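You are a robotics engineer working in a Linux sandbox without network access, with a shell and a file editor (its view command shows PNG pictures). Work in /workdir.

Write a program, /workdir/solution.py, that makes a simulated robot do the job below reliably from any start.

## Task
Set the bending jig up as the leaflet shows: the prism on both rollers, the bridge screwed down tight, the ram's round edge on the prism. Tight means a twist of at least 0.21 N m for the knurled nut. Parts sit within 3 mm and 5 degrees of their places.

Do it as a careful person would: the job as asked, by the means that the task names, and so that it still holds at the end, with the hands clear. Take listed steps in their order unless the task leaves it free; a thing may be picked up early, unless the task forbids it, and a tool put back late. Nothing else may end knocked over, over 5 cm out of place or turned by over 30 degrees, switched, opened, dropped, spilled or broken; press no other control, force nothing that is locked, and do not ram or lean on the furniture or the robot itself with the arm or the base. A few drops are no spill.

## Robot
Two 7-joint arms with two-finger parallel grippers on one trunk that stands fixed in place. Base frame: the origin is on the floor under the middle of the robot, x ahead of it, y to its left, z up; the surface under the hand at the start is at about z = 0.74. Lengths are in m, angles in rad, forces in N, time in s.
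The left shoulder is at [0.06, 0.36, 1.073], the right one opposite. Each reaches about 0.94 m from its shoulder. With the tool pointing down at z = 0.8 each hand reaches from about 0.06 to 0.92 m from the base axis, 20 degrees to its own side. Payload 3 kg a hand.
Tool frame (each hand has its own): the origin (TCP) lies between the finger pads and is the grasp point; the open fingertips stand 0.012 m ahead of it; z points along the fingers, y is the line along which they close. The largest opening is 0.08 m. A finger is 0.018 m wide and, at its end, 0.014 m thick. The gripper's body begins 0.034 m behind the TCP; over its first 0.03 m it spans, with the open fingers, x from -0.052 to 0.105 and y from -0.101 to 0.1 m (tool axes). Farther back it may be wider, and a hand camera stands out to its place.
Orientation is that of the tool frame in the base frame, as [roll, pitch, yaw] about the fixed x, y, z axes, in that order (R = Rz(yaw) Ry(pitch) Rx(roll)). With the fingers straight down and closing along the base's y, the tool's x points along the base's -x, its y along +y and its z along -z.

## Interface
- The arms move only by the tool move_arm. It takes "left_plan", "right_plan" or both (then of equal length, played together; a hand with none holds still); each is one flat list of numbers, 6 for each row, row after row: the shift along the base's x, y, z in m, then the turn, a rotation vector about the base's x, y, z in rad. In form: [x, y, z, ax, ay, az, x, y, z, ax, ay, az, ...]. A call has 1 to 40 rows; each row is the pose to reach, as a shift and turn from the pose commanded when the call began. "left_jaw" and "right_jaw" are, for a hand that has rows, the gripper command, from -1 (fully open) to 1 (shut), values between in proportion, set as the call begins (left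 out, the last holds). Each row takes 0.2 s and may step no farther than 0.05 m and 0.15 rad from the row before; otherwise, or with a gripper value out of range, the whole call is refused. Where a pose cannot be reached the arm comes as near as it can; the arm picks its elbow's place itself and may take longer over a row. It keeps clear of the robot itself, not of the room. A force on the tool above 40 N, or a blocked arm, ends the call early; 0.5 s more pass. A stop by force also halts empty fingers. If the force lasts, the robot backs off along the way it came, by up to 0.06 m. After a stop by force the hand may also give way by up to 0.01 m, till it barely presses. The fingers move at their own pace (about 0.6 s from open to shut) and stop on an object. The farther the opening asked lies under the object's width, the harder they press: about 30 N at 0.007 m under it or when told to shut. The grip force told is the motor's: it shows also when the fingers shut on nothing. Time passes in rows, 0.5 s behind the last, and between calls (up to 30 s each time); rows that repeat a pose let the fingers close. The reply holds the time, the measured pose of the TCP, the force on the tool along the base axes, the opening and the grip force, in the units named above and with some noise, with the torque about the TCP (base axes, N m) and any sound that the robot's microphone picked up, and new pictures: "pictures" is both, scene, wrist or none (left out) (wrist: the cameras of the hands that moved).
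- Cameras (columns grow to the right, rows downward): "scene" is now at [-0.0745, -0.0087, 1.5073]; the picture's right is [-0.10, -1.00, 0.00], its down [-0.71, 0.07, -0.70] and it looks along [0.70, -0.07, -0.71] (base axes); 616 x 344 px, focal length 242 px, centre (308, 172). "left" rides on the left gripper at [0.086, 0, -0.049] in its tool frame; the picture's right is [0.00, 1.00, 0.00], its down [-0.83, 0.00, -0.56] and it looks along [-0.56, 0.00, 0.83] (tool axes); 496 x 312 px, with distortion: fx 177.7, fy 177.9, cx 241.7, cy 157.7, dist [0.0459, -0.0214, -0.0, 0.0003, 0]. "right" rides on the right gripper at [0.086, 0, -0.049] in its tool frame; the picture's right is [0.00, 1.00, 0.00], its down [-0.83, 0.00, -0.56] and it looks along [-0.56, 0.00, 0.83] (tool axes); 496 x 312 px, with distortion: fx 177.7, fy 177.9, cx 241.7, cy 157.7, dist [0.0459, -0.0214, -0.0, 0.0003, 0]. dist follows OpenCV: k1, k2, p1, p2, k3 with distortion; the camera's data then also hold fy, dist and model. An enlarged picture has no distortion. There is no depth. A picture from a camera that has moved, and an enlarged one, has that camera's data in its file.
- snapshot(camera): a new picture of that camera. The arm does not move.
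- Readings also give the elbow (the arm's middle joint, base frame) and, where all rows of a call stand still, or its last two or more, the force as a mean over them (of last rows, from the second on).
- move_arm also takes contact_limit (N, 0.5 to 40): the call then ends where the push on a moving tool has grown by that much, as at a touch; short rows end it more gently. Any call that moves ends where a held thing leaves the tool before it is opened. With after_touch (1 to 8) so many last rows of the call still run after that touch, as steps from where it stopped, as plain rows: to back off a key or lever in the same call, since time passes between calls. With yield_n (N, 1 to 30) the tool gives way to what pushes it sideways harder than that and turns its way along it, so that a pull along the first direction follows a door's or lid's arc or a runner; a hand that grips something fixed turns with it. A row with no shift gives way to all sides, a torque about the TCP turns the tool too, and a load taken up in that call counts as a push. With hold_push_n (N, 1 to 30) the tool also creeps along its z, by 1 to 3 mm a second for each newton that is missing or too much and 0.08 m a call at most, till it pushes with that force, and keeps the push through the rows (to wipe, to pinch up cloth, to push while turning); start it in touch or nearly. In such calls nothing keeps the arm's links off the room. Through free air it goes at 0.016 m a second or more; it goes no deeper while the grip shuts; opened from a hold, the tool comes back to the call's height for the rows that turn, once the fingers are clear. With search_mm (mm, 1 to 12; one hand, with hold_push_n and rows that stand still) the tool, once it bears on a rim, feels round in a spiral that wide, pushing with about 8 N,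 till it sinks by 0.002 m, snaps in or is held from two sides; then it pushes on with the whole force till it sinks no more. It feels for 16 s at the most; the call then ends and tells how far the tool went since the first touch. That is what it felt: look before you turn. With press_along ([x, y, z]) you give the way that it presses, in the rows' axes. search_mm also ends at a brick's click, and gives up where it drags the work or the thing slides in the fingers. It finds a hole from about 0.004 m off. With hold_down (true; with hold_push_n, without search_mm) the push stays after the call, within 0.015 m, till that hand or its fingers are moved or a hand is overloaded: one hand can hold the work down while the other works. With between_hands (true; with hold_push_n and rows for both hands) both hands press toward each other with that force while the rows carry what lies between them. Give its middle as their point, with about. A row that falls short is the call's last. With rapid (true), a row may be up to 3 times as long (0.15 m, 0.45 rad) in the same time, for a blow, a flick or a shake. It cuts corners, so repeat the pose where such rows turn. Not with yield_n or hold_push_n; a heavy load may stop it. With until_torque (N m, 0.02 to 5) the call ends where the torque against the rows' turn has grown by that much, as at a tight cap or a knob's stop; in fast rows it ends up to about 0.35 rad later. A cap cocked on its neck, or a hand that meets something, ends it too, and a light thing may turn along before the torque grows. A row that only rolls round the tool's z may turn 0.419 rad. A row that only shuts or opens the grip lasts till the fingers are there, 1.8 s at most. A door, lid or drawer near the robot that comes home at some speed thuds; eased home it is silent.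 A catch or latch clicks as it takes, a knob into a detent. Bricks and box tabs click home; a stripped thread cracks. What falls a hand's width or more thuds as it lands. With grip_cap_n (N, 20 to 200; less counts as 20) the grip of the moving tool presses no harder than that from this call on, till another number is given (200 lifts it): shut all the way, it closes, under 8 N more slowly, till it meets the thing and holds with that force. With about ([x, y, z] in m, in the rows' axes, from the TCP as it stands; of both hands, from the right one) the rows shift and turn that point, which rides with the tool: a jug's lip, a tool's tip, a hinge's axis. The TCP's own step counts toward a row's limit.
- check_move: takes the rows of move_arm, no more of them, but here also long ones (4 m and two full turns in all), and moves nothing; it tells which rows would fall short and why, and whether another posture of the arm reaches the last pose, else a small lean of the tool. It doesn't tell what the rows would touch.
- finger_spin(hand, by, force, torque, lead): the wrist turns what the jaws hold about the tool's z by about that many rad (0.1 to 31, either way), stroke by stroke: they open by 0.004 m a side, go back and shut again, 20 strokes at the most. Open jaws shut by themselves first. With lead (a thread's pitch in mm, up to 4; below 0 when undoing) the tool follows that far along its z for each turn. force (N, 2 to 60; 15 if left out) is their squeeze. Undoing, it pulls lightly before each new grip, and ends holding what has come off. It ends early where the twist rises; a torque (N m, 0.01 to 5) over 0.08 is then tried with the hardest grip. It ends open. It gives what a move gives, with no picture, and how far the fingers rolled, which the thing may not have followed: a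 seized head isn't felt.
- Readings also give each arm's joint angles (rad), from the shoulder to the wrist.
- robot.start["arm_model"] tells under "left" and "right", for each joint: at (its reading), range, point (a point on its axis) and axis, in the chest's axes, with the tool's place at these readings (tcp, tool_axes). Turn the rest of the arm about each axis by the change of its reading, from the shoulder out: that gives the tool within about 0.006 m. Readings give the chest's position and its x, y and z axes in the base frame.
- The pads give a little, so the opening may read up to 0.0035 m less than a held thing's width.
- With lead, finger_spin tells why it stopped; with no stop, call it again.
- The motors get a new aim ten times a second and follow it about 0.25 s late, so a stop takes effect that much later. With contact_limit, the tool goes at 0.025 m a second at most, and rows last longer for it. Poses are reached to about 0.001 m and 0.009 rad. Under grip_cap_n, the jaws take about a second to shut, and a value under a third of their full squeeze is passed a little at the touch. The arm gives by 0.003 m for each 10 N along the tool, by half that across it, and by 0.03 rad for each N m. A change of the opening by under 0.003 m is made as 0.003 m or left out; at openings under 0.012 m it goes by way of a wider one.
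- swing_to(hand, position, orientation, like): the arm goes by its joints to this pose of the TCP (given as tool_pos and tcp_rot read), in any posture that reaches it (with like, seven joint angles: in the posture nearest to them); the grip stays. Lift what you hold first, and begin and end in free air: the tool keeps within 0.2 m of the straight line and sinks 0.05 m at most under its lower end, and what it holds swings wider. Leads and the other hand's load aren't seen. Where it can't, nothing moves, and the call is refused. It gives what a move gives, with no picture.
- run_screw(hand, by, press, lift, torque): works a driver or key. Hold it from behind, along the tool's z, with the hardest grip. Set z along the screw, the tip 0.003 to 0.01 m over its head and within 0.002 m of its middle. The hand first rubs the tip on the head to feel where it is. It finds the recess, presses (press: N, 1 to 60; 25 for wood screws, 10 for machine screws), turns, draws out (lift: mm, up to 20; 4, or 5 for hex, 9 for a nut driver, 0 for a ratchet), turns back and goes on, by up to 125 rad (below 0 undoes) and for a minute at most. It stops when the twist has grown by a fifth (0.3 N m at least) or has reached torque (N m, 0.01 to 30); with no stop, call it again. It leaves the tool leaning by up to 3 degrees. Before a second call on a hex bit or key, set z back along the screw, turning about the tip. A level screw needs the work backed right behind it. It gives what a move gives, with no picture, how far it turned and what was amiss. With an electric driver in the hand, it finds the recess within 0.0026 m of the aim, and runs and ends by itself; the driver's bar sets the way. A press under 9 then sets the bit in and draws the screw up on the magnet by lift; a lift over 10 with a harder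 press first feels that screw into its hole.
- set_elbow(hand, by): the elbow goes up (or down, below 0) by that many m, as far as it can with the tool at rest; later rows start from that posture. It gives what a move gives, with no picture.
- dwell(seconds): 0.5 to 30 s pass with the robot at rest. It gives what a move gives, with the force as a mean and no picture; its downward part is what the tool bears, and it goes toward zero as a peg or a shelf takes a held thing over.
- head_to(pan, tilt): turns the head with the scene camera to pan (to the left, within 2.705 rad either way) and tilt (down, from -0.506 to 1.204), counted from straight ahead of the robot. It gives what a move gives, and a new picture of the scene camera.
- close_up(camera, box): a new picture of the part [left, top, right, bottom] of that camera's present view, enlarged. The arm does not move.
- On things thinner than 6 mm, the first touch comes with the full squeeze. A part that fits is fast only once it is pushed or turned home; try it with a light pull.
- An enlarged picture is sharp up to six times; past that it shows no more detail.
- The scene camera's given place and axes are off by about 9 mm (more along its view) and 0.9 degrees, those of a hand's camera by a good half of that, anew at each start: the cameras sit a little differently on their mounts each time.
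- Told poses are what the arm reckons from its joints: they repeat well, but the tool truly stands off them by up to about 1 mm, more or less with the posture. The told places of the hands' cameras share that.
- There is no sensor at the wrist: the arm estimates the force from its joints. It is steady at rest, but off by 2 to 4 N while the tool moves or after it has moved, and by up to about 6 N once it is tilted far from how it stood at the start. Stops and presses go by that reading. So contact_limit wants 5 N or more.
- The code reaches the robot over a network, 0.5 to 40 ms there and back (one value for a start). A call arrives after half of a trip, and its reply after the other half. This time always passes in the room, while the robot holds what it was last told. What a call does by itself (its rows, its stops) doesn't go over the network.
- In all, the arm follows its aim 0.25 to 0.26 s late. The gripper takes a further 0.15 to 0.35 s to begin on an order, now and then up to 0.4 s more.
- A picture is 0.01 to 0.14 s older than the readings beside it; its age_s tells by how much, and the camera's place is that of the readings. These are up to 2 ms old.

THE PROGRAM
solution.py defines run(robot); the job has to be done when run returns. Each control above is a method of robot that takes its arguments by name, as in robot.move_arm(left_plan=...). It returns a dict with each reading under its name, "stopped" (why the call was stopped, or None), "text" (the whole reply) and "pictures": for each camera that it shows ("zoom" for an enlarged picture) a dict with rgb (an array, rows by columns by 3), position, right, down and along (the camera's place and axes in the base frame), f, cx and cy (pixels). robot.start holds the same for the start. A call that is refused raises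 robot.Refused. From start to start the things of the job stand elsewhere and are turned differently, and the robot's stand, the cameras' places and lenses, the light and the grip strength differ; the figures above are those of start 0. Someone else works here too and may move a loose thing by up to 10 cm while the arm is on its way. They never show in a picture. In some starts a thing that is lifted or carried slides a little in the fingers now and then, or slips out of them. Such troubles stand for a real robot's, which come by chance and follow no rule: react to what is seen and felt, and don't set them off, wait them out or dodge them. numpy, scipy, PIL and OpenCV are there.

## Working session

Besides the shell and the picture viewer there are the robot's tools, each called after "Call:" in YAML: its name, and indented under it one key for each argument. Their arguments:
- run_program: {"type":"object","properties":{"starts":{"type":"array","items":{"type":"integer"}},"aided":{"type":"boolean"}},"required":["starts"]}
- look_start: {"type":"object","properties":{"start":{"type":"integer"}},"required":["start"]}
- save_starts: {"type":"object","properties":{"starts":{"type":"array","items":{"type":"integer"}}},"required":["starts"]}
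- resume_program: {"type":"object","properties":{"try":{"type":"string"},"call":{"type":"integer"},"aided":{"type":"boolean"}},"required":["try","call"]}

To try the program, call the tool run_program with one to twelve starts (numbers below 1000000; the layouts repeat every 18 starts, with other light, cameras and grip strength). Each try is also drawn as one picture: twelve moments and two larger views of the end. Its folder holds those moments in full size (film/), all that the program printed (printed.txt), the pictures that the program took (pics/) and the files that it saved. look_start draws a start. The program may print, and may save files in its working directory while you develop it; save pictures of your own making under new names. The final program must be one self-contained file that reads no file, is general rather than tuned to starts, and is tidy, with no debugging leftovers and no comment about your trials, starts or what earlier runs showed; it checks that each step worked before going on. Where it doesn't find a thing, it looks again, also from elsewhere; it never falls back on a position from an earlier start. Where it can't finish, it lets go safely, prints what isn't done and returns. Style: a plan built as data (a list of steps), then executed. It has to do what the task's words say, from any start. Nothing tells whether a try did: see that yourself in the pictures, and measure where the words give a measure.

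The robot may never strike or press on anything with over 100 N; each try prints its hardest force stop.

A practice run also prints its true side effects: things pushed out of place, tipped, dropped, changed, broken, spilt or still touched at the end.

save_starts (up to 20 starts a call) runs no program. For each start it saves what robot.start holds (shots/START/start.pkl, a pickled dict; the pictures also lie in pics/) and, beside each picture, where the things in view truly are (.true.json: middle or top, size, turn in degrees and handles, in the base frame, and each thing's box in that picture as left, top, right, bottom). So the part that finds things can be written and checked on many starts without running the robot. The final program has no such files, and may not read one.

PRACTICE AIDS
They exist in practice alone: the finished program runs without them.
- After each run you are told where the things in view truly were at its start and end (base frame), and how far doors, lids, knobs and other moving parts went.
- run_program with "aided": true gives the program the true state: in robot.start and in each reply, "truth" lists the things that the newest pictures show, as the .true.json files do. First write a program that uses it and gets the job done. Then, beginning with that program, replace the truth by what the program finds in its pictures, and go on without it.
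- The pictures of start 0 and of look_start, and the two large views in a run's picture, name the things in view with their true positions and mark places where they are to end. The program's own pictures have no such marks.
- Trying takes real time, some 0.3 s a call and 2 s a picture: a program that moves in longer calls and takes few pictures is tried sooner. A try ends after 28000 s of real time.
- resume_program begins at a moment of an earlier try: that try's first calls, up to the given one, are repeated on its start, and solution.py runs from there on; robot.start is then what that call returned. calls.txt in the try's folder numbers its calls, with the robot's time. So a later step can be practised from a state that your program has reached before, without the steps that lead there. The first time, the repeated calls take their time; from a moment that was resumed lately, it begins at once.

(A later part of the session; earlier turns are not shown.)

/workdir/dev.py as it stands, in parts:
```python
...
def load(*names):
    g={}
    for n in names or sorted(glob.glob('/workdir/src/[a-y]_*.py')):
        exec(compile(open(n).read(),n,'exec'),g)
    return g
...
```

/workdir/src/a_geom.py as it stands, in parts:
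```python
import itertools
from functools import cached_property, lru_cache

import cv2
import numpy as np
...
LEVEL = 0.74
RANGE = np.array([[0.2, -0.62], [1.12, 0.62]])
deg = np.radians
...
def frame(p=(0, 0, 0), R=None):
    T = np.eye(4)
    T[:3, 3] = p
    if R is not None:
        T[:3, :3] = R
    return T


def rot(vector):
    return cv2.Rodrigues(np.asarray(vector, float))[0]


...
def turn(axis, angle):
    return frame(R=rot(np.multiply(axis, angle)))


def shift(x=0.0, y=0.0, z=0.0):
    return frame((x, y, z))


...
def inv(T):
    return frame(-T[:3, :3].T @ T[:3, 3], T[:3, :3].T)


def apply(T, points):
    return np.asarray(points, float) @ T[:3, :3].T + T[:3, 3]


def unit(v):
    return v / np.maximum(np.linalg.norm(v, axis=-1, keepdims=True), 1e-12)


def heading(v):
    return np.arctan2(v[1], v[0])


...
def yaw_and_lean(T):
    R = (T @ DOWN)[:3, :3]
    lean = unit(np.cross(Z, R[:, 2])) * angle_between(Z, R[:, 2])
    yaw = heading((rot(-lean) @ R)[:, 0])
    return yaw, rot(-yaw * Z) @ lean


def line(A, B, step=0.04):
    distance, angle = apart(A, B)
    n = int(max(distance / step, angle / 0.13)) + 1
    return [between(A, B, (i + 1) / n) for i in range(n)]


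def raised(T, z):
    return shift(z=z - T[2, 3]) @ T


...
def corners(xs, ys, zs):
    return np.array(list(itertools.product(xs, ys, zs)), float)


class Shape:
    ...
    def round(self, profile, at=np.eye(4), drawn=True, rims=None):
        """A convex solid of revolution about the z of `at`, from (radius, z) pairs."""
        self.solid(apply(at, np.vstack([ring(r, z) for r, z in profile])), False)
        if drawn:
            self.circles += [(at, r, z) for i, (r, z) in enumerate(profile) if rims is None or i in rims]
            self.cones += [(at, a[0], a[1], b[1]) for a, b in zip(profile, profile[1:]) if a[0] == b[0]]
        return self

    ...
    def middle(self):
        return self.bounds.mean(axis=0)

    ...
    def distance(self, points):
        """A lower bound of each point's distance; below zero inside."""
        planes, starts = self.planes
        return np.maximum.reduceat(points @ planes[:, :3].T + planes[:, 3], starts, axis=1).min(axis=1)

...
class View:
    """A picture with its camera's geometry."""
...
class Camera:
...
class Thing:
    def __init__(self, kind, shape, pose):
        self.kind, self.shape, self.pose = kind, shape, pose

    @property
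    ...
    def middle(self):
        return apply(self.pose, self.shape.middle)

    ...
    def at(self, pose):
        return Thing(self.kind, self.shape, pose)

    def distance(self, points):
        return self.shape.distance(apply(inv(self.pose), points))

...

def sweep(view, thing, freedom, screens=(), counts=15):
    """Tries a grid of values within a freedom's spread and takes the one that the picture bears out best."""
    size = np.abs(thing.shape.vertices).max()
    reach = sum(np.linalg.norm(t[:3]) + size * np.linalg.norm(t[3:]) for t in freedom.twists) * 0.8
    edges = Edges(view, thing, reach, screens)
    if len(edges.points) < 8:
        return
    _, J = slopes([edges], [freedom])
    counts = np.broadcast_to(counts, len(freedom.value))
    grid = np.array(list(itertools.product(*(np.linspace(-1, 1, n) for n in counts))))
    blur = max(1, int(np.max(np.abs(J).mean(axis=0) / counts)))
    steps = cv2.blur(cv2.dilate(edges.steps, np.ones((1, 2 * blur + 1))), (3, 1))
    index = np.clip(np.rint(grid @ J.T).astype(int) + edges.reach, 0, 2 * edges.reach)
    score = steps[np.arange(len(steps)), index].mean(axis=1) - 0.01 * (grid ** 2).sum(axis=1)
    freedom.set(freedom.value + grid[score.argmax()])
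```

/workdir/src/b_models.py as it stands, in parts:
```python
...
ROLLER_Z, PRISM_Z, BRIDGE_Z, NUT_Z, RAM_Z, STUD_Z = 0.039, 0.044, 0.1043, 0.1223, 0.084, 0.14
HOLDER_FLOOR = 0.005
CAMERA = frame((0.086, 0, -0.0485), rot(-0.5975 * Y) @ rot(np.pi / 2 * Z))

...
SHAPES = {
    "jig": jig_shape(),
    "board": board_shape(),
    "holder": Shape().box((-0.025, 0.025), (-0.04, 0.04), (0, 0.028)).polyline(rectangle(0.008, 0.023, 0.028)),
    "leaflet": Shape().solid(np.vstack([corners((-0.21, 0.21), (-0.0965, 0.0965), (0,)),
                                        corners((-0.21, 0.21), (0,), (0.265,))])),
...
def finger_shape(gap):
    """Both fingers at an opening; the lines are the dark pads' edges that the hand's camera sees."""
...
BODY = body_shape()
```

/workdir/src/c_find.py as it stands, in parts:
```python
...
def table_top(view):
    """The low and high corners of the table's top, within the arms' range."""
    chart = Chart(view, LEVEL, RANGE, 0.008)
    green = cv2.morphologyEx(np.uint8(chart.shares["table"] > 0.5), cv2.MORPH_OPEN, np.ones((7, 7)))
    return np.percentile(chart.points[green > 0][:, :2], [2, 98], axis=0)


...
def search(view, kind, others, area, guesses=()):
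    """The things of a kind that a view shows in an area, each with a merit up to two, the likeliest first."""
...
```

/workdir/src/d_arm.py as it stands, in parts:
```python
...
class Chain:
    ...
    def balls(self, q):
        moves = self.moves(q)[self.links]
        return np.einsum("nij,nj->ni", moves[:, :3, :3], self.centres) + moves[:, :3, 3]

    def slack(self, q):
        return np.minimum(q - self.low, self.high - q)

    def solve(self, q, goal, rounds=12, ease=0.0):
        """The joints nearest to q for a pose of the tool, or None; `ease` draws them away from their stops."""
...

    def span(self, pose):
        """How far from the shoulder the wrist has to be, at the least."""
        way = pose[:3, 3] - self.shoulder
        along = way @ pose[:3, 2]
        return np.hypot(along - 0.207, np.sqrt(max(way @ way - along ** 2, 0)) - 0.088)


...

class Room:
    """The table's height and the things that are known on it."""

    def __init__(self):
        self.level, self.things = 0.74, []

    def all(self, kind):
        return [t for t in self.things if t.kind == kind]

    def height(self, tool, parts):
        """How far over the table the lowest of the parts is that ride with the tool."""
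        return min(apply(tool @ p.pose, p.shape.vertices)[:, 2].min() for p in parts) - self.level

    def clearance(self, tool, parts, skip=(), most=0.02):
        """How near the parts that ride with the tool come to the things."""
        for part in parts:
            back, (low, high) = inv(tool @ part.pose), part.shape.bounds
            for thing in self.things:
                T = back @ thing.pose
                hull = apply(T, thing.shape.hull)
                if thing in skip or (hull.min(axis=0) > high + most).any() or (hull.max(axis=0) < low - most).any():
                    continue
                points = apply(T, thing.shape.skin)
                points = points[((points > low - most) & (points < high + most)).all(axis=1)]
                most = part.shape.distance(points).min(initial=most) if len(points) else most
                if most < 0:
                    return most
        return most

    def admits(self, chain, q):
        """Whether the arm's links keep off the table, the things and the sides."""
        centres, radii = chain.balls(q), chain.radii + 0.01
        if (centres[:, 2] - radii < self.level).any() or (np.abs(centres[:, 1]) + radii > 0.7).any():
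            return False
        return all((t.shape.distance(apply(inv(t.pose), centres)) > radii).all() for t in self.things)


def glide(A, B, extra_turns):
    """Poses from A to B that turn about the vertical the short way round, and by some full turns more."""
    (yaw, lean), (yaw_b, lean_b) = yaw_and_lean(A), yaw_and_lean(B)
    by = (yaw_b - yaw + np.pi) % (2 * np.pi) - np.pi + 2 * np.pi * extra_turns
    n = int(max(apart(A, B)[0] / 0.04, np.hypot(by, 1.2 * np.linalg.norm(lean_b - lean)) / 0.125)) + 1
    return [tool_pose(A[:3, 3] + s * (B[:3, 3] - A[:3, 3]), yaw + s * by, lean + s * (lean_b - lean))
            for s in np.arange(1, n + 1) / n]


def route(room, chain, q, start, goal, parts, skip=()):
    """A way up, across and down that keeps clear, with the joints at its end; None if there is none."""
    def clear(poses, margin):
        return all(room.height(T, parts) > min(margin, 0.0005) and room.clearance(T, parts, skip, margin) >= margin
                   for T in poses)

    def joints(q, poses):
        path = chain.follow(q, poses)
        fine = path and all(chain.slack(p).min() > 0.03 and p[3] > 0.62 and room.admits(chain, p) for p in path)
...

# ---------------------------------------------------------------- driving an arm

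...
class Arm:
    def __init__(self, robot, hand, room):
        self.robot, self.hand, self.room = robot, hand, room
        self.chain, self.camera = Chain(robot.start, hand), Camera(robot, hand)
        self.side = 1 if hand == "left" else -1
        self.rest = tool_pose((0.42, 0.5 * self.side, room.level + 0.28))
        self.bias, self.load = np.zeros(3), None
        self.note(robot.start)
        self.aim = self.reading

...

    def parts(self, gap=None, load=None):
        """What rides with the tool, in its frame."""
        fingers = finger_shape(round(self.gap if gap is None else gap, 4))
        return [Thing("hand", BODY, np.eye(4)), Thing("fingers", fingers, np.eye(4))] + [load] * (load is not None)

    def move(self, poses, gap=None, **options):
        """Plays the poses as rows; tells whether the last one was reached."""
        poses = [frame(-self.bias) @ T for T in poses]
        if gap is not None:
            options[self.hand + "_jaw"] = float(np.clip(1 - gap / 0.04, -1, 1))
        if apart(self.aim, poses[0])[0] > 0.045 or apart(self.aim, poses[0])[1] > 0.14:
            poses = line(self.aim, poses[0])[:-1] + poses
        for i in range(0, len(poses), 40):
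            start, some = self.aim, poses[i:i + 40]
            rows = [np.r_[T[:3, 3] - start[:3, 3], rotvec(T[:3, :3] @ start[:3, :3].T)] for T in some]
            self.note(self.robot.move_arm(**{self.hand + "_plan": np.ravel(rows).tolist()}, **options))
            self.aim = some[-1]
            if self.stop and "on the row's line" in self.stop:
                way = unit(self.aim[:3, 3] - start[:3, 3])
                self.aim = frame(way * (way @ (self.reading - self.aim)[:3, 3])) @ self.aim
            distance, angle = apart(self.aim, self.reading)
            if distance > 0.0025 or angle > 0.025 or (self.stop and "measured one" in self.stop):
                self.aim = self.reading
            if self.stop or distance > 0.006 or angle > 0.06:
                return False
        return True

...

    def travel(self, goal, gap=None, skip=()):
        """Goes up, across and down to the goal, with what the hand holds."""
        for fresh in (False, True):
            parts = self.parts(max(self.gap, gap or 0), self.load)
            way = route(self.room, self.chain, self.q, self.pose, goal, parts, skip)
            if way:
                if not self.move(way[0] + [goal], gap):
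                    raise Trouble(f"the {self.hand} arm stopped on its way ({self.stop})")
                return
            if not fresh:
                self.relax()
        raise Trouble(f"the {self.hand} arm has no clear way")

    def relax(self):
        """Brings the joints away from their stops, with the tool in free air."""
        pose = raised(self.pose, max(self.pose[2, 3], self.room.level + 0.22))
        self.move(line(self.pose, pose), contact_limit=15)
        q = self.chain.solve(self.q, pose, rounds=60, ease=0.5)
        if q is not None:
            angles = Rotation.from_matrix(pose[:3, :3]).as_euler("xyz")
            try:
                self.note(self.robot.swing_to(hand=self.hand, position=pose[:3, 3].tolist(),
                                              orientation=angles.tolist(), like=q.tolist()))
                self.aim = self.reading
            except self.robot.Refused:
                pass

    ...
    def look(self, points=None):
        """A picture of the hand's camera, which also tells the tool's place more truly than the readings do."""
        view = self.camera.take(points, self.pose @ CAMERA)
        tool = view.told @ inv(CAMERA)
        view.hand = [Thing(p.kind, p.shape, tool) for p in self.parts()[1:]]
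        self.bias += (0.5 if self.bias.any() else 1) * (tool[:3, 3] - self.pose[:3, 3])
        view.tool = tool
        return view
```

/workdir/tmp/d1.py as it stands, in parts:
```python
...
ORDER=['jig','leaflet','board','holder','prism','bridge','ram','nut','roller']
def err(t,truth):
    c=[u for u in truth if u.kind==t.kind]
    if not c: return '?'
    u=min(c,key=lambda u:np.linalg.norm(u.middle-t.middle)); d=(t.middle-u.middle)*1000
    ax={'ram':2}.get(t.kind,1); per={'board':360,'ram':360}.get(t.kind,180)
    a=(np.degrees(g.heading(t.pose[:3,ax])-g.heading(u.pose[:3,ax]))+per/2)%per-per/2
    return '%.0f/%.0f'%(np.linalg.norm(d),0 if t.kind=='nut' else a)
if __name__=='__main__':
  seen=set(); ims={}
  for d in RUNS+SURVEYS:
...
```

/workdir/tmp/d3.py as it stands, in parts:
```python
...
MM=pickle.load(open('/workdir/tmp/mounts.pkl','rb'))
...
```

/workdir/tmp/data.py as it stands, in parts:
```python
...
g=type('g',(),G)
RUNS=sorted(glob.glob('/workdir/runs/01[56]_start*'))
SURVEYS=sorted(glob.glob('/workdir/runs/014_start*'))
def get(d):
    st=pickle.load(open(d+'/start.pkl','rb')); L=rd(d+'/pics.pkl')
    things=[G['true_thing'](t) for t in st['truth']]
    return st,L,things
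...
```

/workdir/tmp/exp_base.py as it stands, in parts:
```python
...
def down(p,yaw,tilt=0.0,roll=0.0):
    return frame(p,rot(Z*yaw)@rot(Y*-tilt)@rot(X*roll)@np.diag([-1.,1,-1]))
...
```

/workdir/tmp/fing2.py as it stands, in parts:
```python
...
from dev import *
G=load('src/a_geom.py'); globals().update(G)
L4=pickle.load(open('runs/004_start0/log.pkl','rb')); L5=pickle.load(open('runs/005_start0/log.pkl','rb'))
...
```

View /workdir/tmp/m.png

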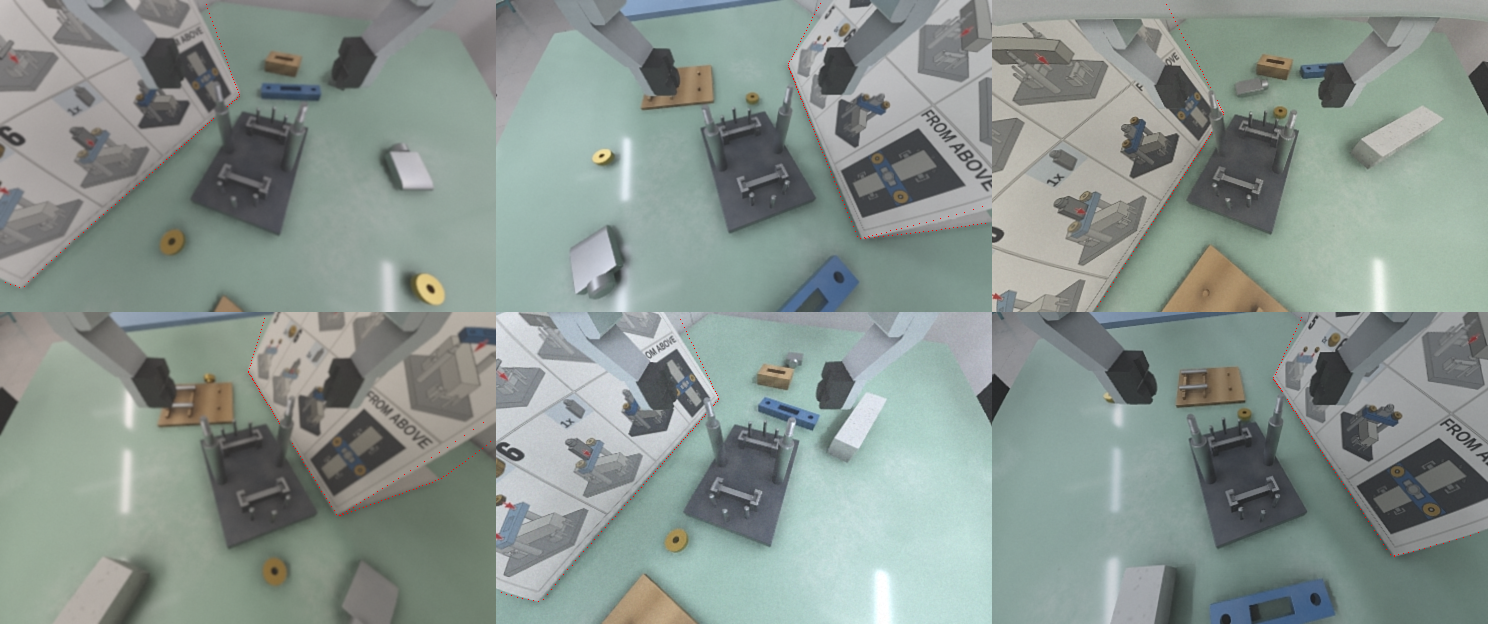

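```bash
cd /workdir
python3 - <<'E'
s=open('src/b_models.py').read()
s=s.replace("(-0.0965, 0.0965)","(-0.094, 0.094)").replace("HOLDER_FLOOR = 0.005\n","")
s+='''

class Handling(NamedTuple):
    """How a part is held and put in."""
    width: float  # between the pads
    holds: list  # points between the pads, each with the line along which they close and a cost
    backs: tuple  # how far the tool's origin may stay behind such a point
    alike: list  # the turns that leave the part as it was
    release: float  # how high over its seat it is let go
    entry: float  # how high over its seat it is clear of the jig


def spins(axis, step, through=(0, 0, 0)):
    return [frame(through) @ turn(axis, a) @ inv(frame(through)) for a in deg(np.arange(0, 360, step))]


def products(first, second):
    return [A @ B for A in first for B in second]


HANDLING = {
    "roller": Handling(0.01, [((0, 0, 0.005), T[:3, 0], 0) for T in spins(Y, 10)[:18]], (0.0085,),
                       products(spins(Z, 180), spins(Y, 10, (0, 0, 0.005))), 0.0, 0.013),
    "prism": Handling(0.04, [((x, 0, 0.02), axis, 200 * abs(x)) for x in (0, -0.031, 0.031) for axis in (Y, Z)],
                      (0.008,), products(spins(Z, 180), spins(X, 90, (0, 0, 0.02))), 0.0, 0.016),
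    "bridge": Handling(0.032, [((0, y, 0.009), X, 1000 * abs(y)) for y in (0, -0.012, 0.012, -0.025, 0.025)],
                       (0.007, 0.009), spins(Z, 180), 0.0, 0.041),
    "nut": Handling(0.0276, [((0, 0, 0.01), T[:3, 0], 0) for T in spins(Z, 15)[:12]], (0.005, 0.007, 0.009),
                    spins(Z, 15), 0.0082, 0.0225),
    "ram": Handling(0.0436, [((0, 0, 0.0608), Y, 0), ((0, 0, 0.045), Y, 30), ((0, 0, 0.025), Y, 40)],
                    (0.0035, 0.006), spins(Z, 180), 0.0035, 0.044),
}
'''
open('src/b_models.py','w').write(s)
s=open('src/a_geom.py').read()
s=s.replace("from functools import cached_property, lru_cache\n","from functools import cached_property, lru_cache\nfrom typing import NamedTuple\n")
s=s.replace("        self.kind, self.shape, self.pose = kind, shape, pose\n","        self.kind, self.shape, self.pose, self.seat = kind, shape, pose, None\n")
s=s[:s.index("\n\ndef sweep(")]
open('src/a_geom.py','w').write(s)
s=open('src/d_arm.py').read()
a=s.index("class Room:"); b=s.index("def glide(")
s=s[:a]+'''class Room:
    """The table's top and the things that are known on it."""

    def __init__(self):
        self.area, self.things, self.jig = RANGE, [], None

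    def loose(self, kind):
        return [t for t in self.things if t.kind == kind and t.seat is None]

    def besides(self, thing):
        return [t for t in self.things if t is not thing]

    def move_jig(self, pose):
        self.jig.pose = pose
        for thing in self.things:
            if thing.seat is not None:
                thing.pose = pose @ thing.seat

    def clearance(self, tool, parts, skip=(), most=0.02):
        """How near the parts that ride with the tool come to the table and the things."""
        for part in parts:
            pose = tool @ part.pose
            tips, (low, high) = apply(pose, part.shape.vertices), part.shape.bounds
            most = min(most, tips[:, 2].min() - LEVEL)
            for thing in self.things:
                T, berth = inv(pose) @ thing.pose, 0.005 * (thing.kind == "leaflet")
                hull, reach = apply(T, thing.shape.hull), most + berth
                if thing in skip or (hull.min(axis=0) > high + reach).any() or (hull.max(axis=0) < low - reach).any():
                    continue
                points = apply(T, thing.shape.skin)
                points = points[((points > low - reach) & (points < high + reach)).all(axis=1)]
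                if len(points):
                    most = min(most, part.shape.distance(points).min() - berth, thing.distance(tips).min() - berth)
                if most < 0:
                    return most
        return most

    def admits(self, chain, q):
        """Whether the arm's links keep off the table, the things and the sides."""
        centres, radii = chain.balls(q), chain.radii + 0.01
        if (centres[:, 2] - radii < LEVEL).any() or (np.abs(centres[:, 1]) + radii > 0.7).any():
            return False
        return all((thing.distance(centres) > radii).all() for thing in self.things)

    def follow(self, chain, q, poses):
        """The joints at the end of a row of poses, or None where the arm can't keep to it with room to spare."""
        path = chain.follow(q, poses)
        fine = path and all(chain.slack(p).min() > 0.03 and p[3] > 0.62 and self.admits(chain, p) for p in path)
        return path[-1] if fine else None


def hand_parts(gap, load=None):
    """What rides with the tool, in its frame."""
    parts = [Thing("hand", BODY, np.eye(4)), Thing("fingers", finger_shape(round(gap, 4)), np.eye(4))]
    return parts + [load] * (load is not None)


'''+s[b:]
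a=s.index("def route("); b=s.index("# ---------------------------------------------------------------- driving")
s=s[:a]+'''def route(room, chain, q, start, goal, parts):
    """A way up, across and down that keeps clear, with the joints at its end; None if there is none."""
    def clear(poses, margin):
        return all(room.clearance(T, parts, most=margin) >= margin for T in poses)

    def high(poses):
        return all(apply(T @ p.pose, p.shape.vertices)[:, 2].min() > LEVEL + 0.05 for T in poses for p in parts)

    lowest = max(start[2, 3], goal[2, 3])
    for z in [lowest] + [z for z in LEVEL + np.array([0.1, 0.15, 0.2, 0.25, 0.31]) if z > lowest + 0.01]:
        A, B = raised(start, z), raised(goal, z)
        up, descent = (line(start, A) if z > start[2, 3] else []), (line(B, goal, 0.02) if z > goal[2, 3] else [])
        if not (high([A, B]) and clear([A, B], 0.01)):
            continue
        top = room.follow(chain, q, up) if up else q
        if top is None or not clear(descent, 0.002):
            return None
        for inward in (0, 0.12):
            for turns in sorted((0, -1, 1), key=lambda k: len(glide(A, B, k)))[:2]:
                across = glide(A, B, turns)
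                bulge = inward * np.sin(np.linspace(0, np.pi, len(across) + 1)[1:])
                across = [shift(-b) @ T for b, T in zip(bulge, across)]
                across = [T for P, Q in zip([A] + across, across) for T in line(P, Q, 0.048)]
                end = room.follow(chain, top, across + descent)
                if end is not None and high(across) and clear(across, 0.01):
                    return up + across + descent, end
    return None


'''+s[b:]
s=s.replace("room.level + 0.28","LEVEL + 0.28").replace("self.room.level + 0.22","LEVEL + 0.22")
a=s.index("    def parts(self"); b=s.index("    def move(")
s=s[:a]+s[b:]
s=s.replace('''    def travel(self, goal, gap=None, skip=()):''','''    def travel(self, goal, gap=None):''').replace('''            parts = self.parts(max(self.gap, gap or 0), self.load)
            way = route(self.room, self.chain, self.q, self.pose, goal, parts, skip)''','''            way = route(self.room, self.chain, self.q, self.pose, goal, hand_parts(max(self.gap, gap or 0), self.load))''')
s=s.replace("view.hand = [Thing(p.kind, p.shape, tool) for p in self.parts()[1:]]","view.hand = [p.at(tool) for p in hand_parts(self.gap)[1:]]")
open('src/d_arm.py','w').write(s)
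E
cat > src/e_choose.py <<'E'


# ---------------------------------------------------------------- choosing grips

HOVER, LONGEST = 0.07, 0.712


class Grip(NamedTuple):
    arm: Arm
    part: Thing
    pose: np.ndarray  # of the tool, in the part's frame
    opening: float
    goal: np.ndarray  # the part's pose when it is let go

    @property
    def grasp(self):
        return self.part.pose @ self.pose


@lru_cache
def grip_poses(kind):
    """Poses of the tool in a part's frame, and their costs."""
    poses, costs = [], []
    for point, axis, cost in HANDLING[kind].holds:
        for y in (axis, -axis):
            z = -Z if abs(y[2]) < 1e-6 else np.cross(y, Y)
            held = frame(point, np.column_stack([np.cross(y, z), y, z]))
            for T, (k, back) in itertools.product(spins(Y, 5), enumerate(HANDLING[kind].backs)):
                poses.append(held @ T @ shift(z=-back))
                costs.append(cost + 6 * k)
    return np.array(poses), np.array(costs, float)


def awkwardness(arm, poses, steepest):
    """A cost for each of some poses of the tool: its lean in degrees, with more for a long reach or a far turn."""
    lean = np.degrees(np.arccos(np.clip(-poses[:, 2, 2], -1, 1)))
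    span = np.maximum(arm.chain.span(poses), arm.chain.span(shift(z=0.04) @ poses))
    way = poses[:, :3, 3] - arm.chain.shoulder
    outward = (unit(way[:, :2]) * poses[:, :2, 0]).sum(axis=1)
    cost = lean * (1 if steepest < 60 else 0.2) + 400 * np.maximum(span - 0.67, 0) + 8 * (1 + outward)
    return np.where((lean < steepest) & (span < LONGEST), cost - 30 * arm.side * way[:, 1], np.inf)


def placings(arm, kind, held, goals, skip=()):
    """The (cost, goal) at which the hand has room to let a part go, the cheapest first; held is its pose in the hand."""
    handling, tools = HANDLING[kind], goals @ inv(held)
    costs = awkwardness(arm, tools, 112 if kind == "ram" else 42)
    for k in np.argsort(costs)[:12]:
        if np.isfinite(costs[k]):
            room = arm.room.clearance(tools[k], hand_parts(handling.width + 0.008), skip, 0.004)
            if room > 0.001:
                yield costs[k] + 3000 * (0.004 - room), goals[k]


def carries(arm, q, start, load, goal, rise):
    """Whether the arm can bring what it holds from a pose of the tool to over the goal and down."""
    tool = goal @ inv(load.pose)
    over, parts = shift(z=rise) @ tool, hand_parts(HANDLING[load.kind].width, load)
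    for posture in (q, arm.chain.eased(q, start)):
        way = posture is not None and route(arm.room, arm.chain, posture, start, over, parts)
        if way and arm.room.follow(arm.chain, way[1], line(over, tool, 0.02)) is not None:
            return True
    return False


def reaches(arm, grasp, opening):
    """The joints with which the open hand comes down on a grasp, or None."""
    over, parts = shift(z=HOVER) @ grasp, hand_parts(opening)
    if min(arm.room.clearance(T, parts, most=0.002) for T in line(over, grasp, 0.012)) > 0.0012:
        for q in (arm.q, arm.chain.eased(arm.q, arm.pose)):
            way = q is not None and route(arm.room, arm.chain, q, arm.pose, over, parts)
            q = arm.room.follow(arm.chain, way[1], line(over, grasp, 0.02)) if way else None
            if q is not None:
                return q
    return None


def choose_grip(arms, parts, goals, rise):
    """The best way to take one of the parts and bring it to one of the goals, or None."""
    options = []
    for arm, part in itertools.product(arms, parts):
        poses, costs = grip_poses(part.kind)
        grasps = part.pose @ poses
        astray = np.linalg.norm(grasps[:, :3, :3] - arm.pose[:3, :3], axis=(1, 2))
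        hovering = np.linalg.norm(arm.pose[:3, 3] - part.middle) < 2 * HOVER
        costs = costs + awkwardness(arm, grasps, 42) + (20 * np.minimum(astray, 1) if hovering else 25)
        for k in np.flatnonzero(np.isfinite(costs)):
            least = awkwardness(arm, goals @ poses[k], 112 if part.kind == "ram" else 42).min()
            if np.isfinite(least):
                options.append((costs[k] + least, len(options), costs[k], Grip(arm, part, poses[k], 0.0, None)))
    heapq.heapify(options)
    for order, trials in zip(itertools.count(-1, -1), range(900)):
        if not options:
            break
        _, _, cost, grip = heapq.heappop(options)
        arm, part, width = grip.arm, grip.part, HANDLING[grip.part.kind].width
        if grip.goal is None:
            openings = [(arm.room.clearance(grip.grasp, hand_parts(width + extra), most=0.004), extra)
                        for extra in (0.02, 0.01)]
            room, extra = max(openings, key=lambda o: o[0] + 0.1 * o[1])
            cost += 3000 * (0.004 - room) + 500 * (0.02 - extra)
            ends = placings(arm, part.kind, inv(grip.pose), goals, [part]) if room > 0.0012 else ()
            for k, (more, goal) in enumerate(itertools.islice(ends, 2)):
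                heapq.heappush(options, (cost + more, 2 * order + k, cost, grip._replace(opening=width + extra, goal=goal)))
            continue
        q, over = reaches(arm, grip.grasp, grip.opening), shift(z=HOVER) @ grip.grasp
        if q is not None:
            arm.room.things.remove(part)
            possible = carries(arm, arm.chain.solve(q, over), over, part.at(inv(grip.pose)), grip.goal, rise)
            arm.room.things.append(part)
            if possible:
                return grip
    return None
E
python3 - <<'E'
s=open('/workdir/src/d_arm.py').read()
s=s.replace('''    def span(self, pose):
        """How far from the shoulder the wrist has to be, at the least."""
        way = pose[:3, 3] - self.shoulder
        along = way @ pose[:3, 2]
        return np.hypot(along - 0.207, np.sqrt(max(way @ way - along ** 2, 0)) - 0.088)''','''    def eased(self, q, pose):
        """Joints for the same pose that lie farther from their stops, or None."""
        return self.solve(q, pose, rounds=60, ease=0.5)

    def span(self, poses):
        """How far from the shoulder the wrist has to be, at the least."""
        way = poses[..., :3, 3] - self.shoulder
        along = (way * poses[..., :3, 2]).sum(axis=-1)
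        return np.hypot(along - 0.207, np.linalg.norm(np.cross(way, poses[..., :3, 2]), axis=-1) - 0.088)''')
s=s.replace("q = self.chain.solve(self.q, pose, rounds=60, ease=0.5)","q = self.chain.eased(self.q, pose)")
open('/workdir/src/d_arm.py','w').write(s)
s=open('/workdir/src/a_geom.py').read()
s="import heapq\n"+s
open('/workdir/src/a_geom.py','w').write(s)
E
cat > tmp/w1.py <<'E'
# layouts from truth + detected leaflet
from d3 import *
W={}
for d in RUNS+SURVEYS:
    n=int(d[-2:])%18
    if n in W: continue
    st,L,truth=get(d); R=type('R',(),dict(start=st)); cam=g.Camera(R,'scene'); cam.mount.pose=MM[d]['scene']
    v=g.View([e for e in L if e['tag']=='survey'][0]['pic'],cam.mount); things=[]; area=g.table_top(v)
    for k in ORDER: things+=[t for m,t in g.search(v,k,things,area)[:2 if k in('nut','roller') else 1]]
    print(n,' '.join(err(t,truth) for t in things),np.round(things[1].place,3),round(np.degrees(g.heading(things[1].pose[:,0]))),[t['tilt'] for t in st['truth'] if 'bridge' in t['name'] or 'prism' in t['name']],flush=True)
    tl={t['centre'][0]:t['tilt'] for t in st['truth'] if 'nut' in t['name']}
    for t in things:
        if t.kind=='nut':
            u=min([u for u in truth if u.kind=='nut'],key=lambda u:np.linalg.norm(u.middle-t.middle)); tilt=tl[round(u.middle[0],3)]
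            Rm=np.eye(3)
            if tilt:
                b=things[2]; p=g.apply(g.inv(b.pose),u.middle); ax=0 if abs(p[0])-.07>abs(p[1])-.075 else 1; out=b.pose[:3,ax]*np.sign(p[ax])
                Rm=g.rot(g.Z*g.heading(out))@g.rot(g.Y*np.radians(tilt))
            t.pose=g.frame(u.middle-Rm@t.shape.middle,Rm)
    W[n]=({k:v for k,v in st.items() if k!='truth'},[(t.kind,t.pose) for t in things],area)
pickle.dump(W,open('worlds.pkl','wb'))
E
cat > tmp/p1.py <<'E'
from data import *
import time
W=pickle.load(open('/workdir/tmp/worlds.pkl','rb'))
def world(n):
    st,T,area=W[n]; room=g.Room(); room.things=[g.Thing(k,g.SHAPES[k],p) for k,p in T]; room.jig=room.things[0]; room.area=area
    R=type('R',(),dict(start=st)); arms=[g.Arm(R,h,room) for h in g.HANDS]
    for a in arms:
        way=g.route(g.Room(),a.chain,a.q,a.pose,a.rest,g.hand_parts(.08)); a.q=way[1]; a.reading=a.aim=a.rest
    return room,arms
def desc(T):
    y,l=g.yaw_and_lean(T); return '%.0f/%.0f'%(np.degrees(y),np.degrees(np.linalg.norm(l)))
if __name__=='__main__':
  for n in [int(a) for a in sys.argv[1:]] or range(18):
    room,arms=world(n); J=room.jig.pose
    if J[1,0]>0: room.jig.pose=J=J@g.turn(g.Z,np.pi)
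    out=[]; t0=time.time()
    for kind,seat in [('roller',g.shift(.05,0,.034)),('roller',g.shift(-.05,0,.034)),('prism',g.shift(z=g.PRISM_Z)),('bridge',g.shift(z=g.BRIDGE_Z)),('nut',g.shift(0,.048,g.NUT_Z)),('nut',g.shift(0,-.048,g.NUT_Z)),('ram',g.shift(z=g.RAM_Z))]:
        H=g.HANDLING[kind]; goals=J@g.shift(z=H.release)@seat@np.array(H.alike); t1=time.time()
        c=g.choose_grip(arms,room.loose(kind),goals,H.entry-H.release+0.012)
        p=c.part if c else room.loose(kind)[0]
        out.append(kind[:3]+(' %s %s>%s'%(c.arm.hand[0],desc(c.grasp),desc(c.goal@c.pose)) if c else ' NONE')+(' %.0fs'%(time.time()-t1) if time.time()-t1>2 else ''))
        p.seat=seat; p.pose=J@seat
    print(n,' | '.join(out),flush=True)
E
cd tmp && export OMP_NUM_THREADS=1 && python3 w1.py && timeout 500 python3 p1.py
```

```text
0 1/-0 1/1 1/-0 1/-0 2/0 0/-0 3/4 1/0 1/0 2/-4 2/-4 [0.998 0.013 0.74 ] 77 [0, 0]
5 0/-0 ? 1/0 1/-0 0/1 2/0 2/-1 1/0 1/0 1/-3 2/-3 [ 1.048 -0.021  0.74 ] 95 [0, 0]
2 1/0 3/-0 1/0 1/-0 0/1 1/-0 0/-6 2/0 12/0 1/0 1/0 [0.856 0.143 0.74 ] 89 [0, 0]
3 0/0 ? 0/0 1/-0 1/1 1/0 1/1 2/0 1/0 2/-3 2/-3 [0.961 0.004 0.74 ] 91 [0, 0]
4 0/0 ? 0/0 0/-0 0/0 1/0 4/4 1/0 1/0 1/1 1/1 [ 0.963 -0.087  0.74 ] 90 [0, 0]
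6 0/-0 ? 0/-0 1/-0 1/1 1/-0 1/1 1/0 15/0 2/-2 3/-3 [ 0.98  -0.107  0.74 ] 89 [0, 0]
10 1/0 4/0 1/0 0/-0 0/1 0/0 1/2 1/0 1/0 1/-2 1/-2 [0.913 0.014 0.74 ] 86 [0, 0]
11 2/0 ? 1/-0 0/-0 2/1 0/-0 4/1 1/0 1/0 2/-1 1/-1 [0.961 0.059 0.74 ] 90 [0, 0]
13 2/-0 ? 0/0 0/-0 1/0 1/1 1/-3 1/0 1/0 2/-1 2/-1 [ 0.901 -0.098  0.74 ] 91 [0, 0]
14 0/0 ? 1/-0 1/-0 0/-0 0/1 1/4 1/0 1/0 3/0 1/0 [0.994 0.146 0.74 ] 86 [0, 0]
15 0/0 ? 1/0 1/-0 1/-0 1/-1 3/-1 1/0 1/0 1/1 1/1 [0.985 0.078 0.74 ] 85 [0, 0]
16 0/0 1/-0 0/0 1/-0 1/-1 1/1 3/5 4/0 1/0 1/-1 2/-1 [0.936 0.01  0.74 ] 81 [0, 0]
1 0/0 ? 0/-0 1/-0 4/0 0/1 1/-2 1/0 1/0 1/1 1/1 [0.995 0.018 0.74 ] 85 [0, 0]
7 1/-0 4/0 1/-0 1/-0 0/0 1/0 1/-2 1/0 1/0 2/-1 1/-1 [ 0.946 -0.084  0.74 ] 90 [0, 0]
8 0/0 ? 1/-0 1/-0 1/0 1/0 2/1 1/0 1/0 1/-1 1/-1 [1.004 0.074 0.74 ] 86 [0, 0]
9 0/0 ? 0/0 0/-0 1/0 1/-0 2/0 1/0 1/0 1/0 1/-0 [0.997 0.112 0.74 ] 91 [0, 0]
12 1/-0 ? 0/0 1/-0 0/1 2/-0 3/-3 1/0 2/0 1/2 1/2 [0.96  0.165 0.74 ] 106 [0, 0]
17 2/1 ? 1/0 0/-0 0/-0 1/0 2/-1 1/0 14/0 1/1 1/1 [ 0.855 -0.048  0.74 ] 75 [0, 0]
0 rol l -15/5>0/11 | rol l -15/0>-0/0 | pri r 69/0>90/0 | bri r 16/0>-0/0 | nut l -30/10>-30/10 | nut l -0/0>-30/0 | ram r 113/0>-90/85
1 rol l 0/0>0/0 | rol l 0/0>0/0 | pri r -32/0>90/0 | bri l -85/0>0/0 | nut l -0/0>-30/0 | nut l -15/0>-30/0 | ram r 61/0>-90/85
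2 rol l -15/0>0/0 | rol l -15/0>0/0 | pri r 50/0>90/0 | bri r 25/0>0/0 | nut r 30/0>30/0 | nut l 75/38>-30/15 | ram r 23/0>-90/85
3 rol l -15/0>0/0 | rol l -15/0>0/0 | pri r -30/0>90/0 | bri r -53/0>0/0 | nut l -15/0>-30/0 | nut r 30/0>30/0 | ram r 179/0>-90/85
4 rol l -22/0>0/0 | rol l -22/0>0/0 | pri l -47/0>-90/0 | bri r -68/0>0/0 | nut l -15/0>-30/0 | nut l -15/0>-30/0 | ram NONE
5 rol l -7/5>0/11 | rol l -7/0>-0/0 | pri r 96/0>90/0 | bri NONE | nut l -15/10>-30/10 | nut r 30/5>30/5 | ram r 143/0>-90/85
6 rol r 1/10>-0/0 | rol l 0/10>-0/10 | pri r 103/0>90/0 | bri r -48/0>-0/0 | nut r 30/0>15/0 | nut NONE | ram r -53/5>-90/90
7 rol l 8/0>-0/0 | rol l 8/0>-0/0 | pri r -38/0>90/0 | bri r -53/0>-0/0 | nut r 45/0>30/0 | nut l -45/0>-30/0 | ram NONE
8 rol l 0/0>0/0 | rol l -0/0>0/0 | pri r 32/0>90/0 | bri r -33/0>0/0 | nut l -0/0>-30/0 | nut l -0/5>-30/5 | ram l -120/10>90/95
9 rol l -0/0>0/0 | rol l 0/0>0/0 | pri l -82/0>-90/0 | bri r -6/0>0/0 | nut l -0/0>-15/0 | nut l -15/0>-30/0 | ram r 135/0>-90/85
10 rol l -15/0>0/0 | rol l -15/0>0/0 | pri r 73/0>90/0 | bri r -10/10>0/10 | nut l -15/0>-30/0 | nut l -75/0>-30/0 | ram r -83/0>-90/85
11 rol l -15/0>0/0 | rol l -15/0>0/0 | pri NONE | bri r 14/0>0/0 | nut l -15/0>-30/0 | nut l -30/0>-30/0 | ram r 142/0>-90/85
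12 rol l -8/0>-0/0 | rol l -8/0>-0/0 | pri r -63/0>90/0 | bri r -32/0>-0/0 | nut l -0/0>-30/0 | nut l 35/11>-30/0 | ram NONE
13 rol l -22/0>-0/0 | rol l -22/0>-0/0 | pri r -26/0>90/0 | bri NONE | nut r 15/0>30/0 | nut r 45/0>30/0 | ram r 1/0>90/85
14 rol l -8/0>0/0 | rol l -8/0>0/0 | pri l -57/0>-90/0 | bri NONE | nut l -0/0>-30/0 | nut l -150/10>-30/10 | ram r 53/0>-90/85
15 rol l 15/0>0/0 | rol l 15/0>0/0 | pri r 92/0>90/0 | bri l -74/0>0/0 | nut l -30/0>-30/0 | nut NONE | ram r 166/0>-90/85
16 rol l -22/0>0/0 | rol l -22/0>0/0 | pri l 18/0>-90/0 | bri l -70/0>0/0 | nut l 30/0>-30/0 | nut l -15/15>-30/15 | ram r 82/0>-90/85
17 rol l -0/0>1/0 | rol l -0/0>1/0 | pri l -73/0>-89/0 | bri r -40/0>1/0 | nut l -30/0>-29/0 | nut l -1/29>-29/15 | ram r 60/0>-89/85
```

```bash
cd /workdir && cat >> src/e_choose.py <<'E'


def free_poses(room, part):
    """Poses in which a part can lie on a free spot of the table, near at hand."""
    low, high = np.maximum(room.area[0] + 0.1, (0.42, -0.34)), np.minimum(room.area[1] - 0.1, (0.64, 0.34))
    spots = corners(np.arange(low[0], high[0], 0.02), np.arange(low[1], high[1], 0.02), (LEVEL + 0.01,))
    space = np.min([thing.distance(spots) for thing in room.besides(part)], axis=0)
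    spot = spots[np.argmax(np.minimum(space, 0.13) - 0.1 * np.linalg.norm(spots - part.middle, axis=1))]
    yaws = deg(np.arange(90, 271, 15) if part.kind == "ram" else np.arange(0, 360, 15))
    lies = [shift(*spot[:2], LEVEL) @ turn(Z, yaw) @ LIES[part.kind][0][0] for yaw in yaws]
    return np.array(products(lies, spins(Z, 180 if part.kind == "ram" else 360)))
E
python3 - <<'E'
s=open('/workdir/src/e_choose.py').read()
s=s.replace('''def awkwardness(arm, poses, steepest):''','''def awkwardness(arm, poses, steepest=42):''')
s=s.replace('''awkwardness(arm, tools, 112 if kind == "ram" else 42)''','''awkwardness(arm, tools, steepest(kind, goals))''').replace('''awkwardness(arm, goals @ poses[k], 112 if part.kind == "ram" else 42)''','''awkwardness(arm, goals @ poses[k], steepest(part.kind, goals))''').replace("awkwardness(arm, grasps, 42)","awkwardness(arm, grasps)")
s=s.replace('''def placings(''','''def steepest(kind, goals):
    """The ram lies flat and is put in upright, so for that the hand has to lie level."""
    return 112 if kind == "ram" and goals[0, 2, 2] > 0.9 else 42


def placings(''').replace("def awkwardness(arm, poses, steepest=42)","def awkwardness(arm, poses, most=42)").replace("(1 if steepest < 60 else 0.2)","(1 if most < 60 else 0.2)").replace("(lean < steepest)","(lean < most)")
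open('/workdir/src/e_choose.py','w').write(s)
s=open('/workdir/tmp/p1.py').read()
s=s.replace("        p=c.part if c","""        if not c:
            p=room.loose(kind)[0]; c=g.choose_grip(arms,[p],g.free_poses(room,p),0.05)
            if c:
                out.append('RELAY %s %s>%s %s'%(c.arm.hand[0],desc(c.grasp),desc(c.goal@c.pose),np.round(c.pose[:3,3]*1000))); p.pose=c.goal
                c=g.choose_grip(arms,room.loose(kind),goals,H.entry-H.release+0.012)
            else: out.append('STUCK %s'%np.round(p.middle,3))
        p=c.part if c""").replace("        out.append(kind[:3]+","        (len(sys.argv)<2 or time.time()-t1>2 or not c or (out and out[-1][0]=='R')) and out.append(kind[:3]+")
open('/workdir/tmp/p1.py','w').write(s)
E
cd tmp && export OMP_NUM_THREADS=1 && timeout 500 python3 p1.py 4 5 6 7 11 12 13 14 15
```

```text
4 STUCK [ 0.792 -0.03   0.75 ] | ram NONE
5 STUCK [ 0.88  -0.119  0.749] | bri NONE
6 STUCK [0.845 0.143 0.75 ] | nut NONE
7 RELAY r 60/0>90/0 [-6.  0. 26.] | ram r -90/0>-90/85
11 STUCK [0.794 0.024 0.76 ] | pri NONE
12 STUCK [ 0.933 -0.233  0.75 ] | ram NONE
13 STUCK [ 0.737 -0.138  0.749] | bri NONE
14 STUCK [ 0.864 -0.193  0.749] | bri NONE
15 STUCK [ 0.811 -0.046  0.747] | nut NONE
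```

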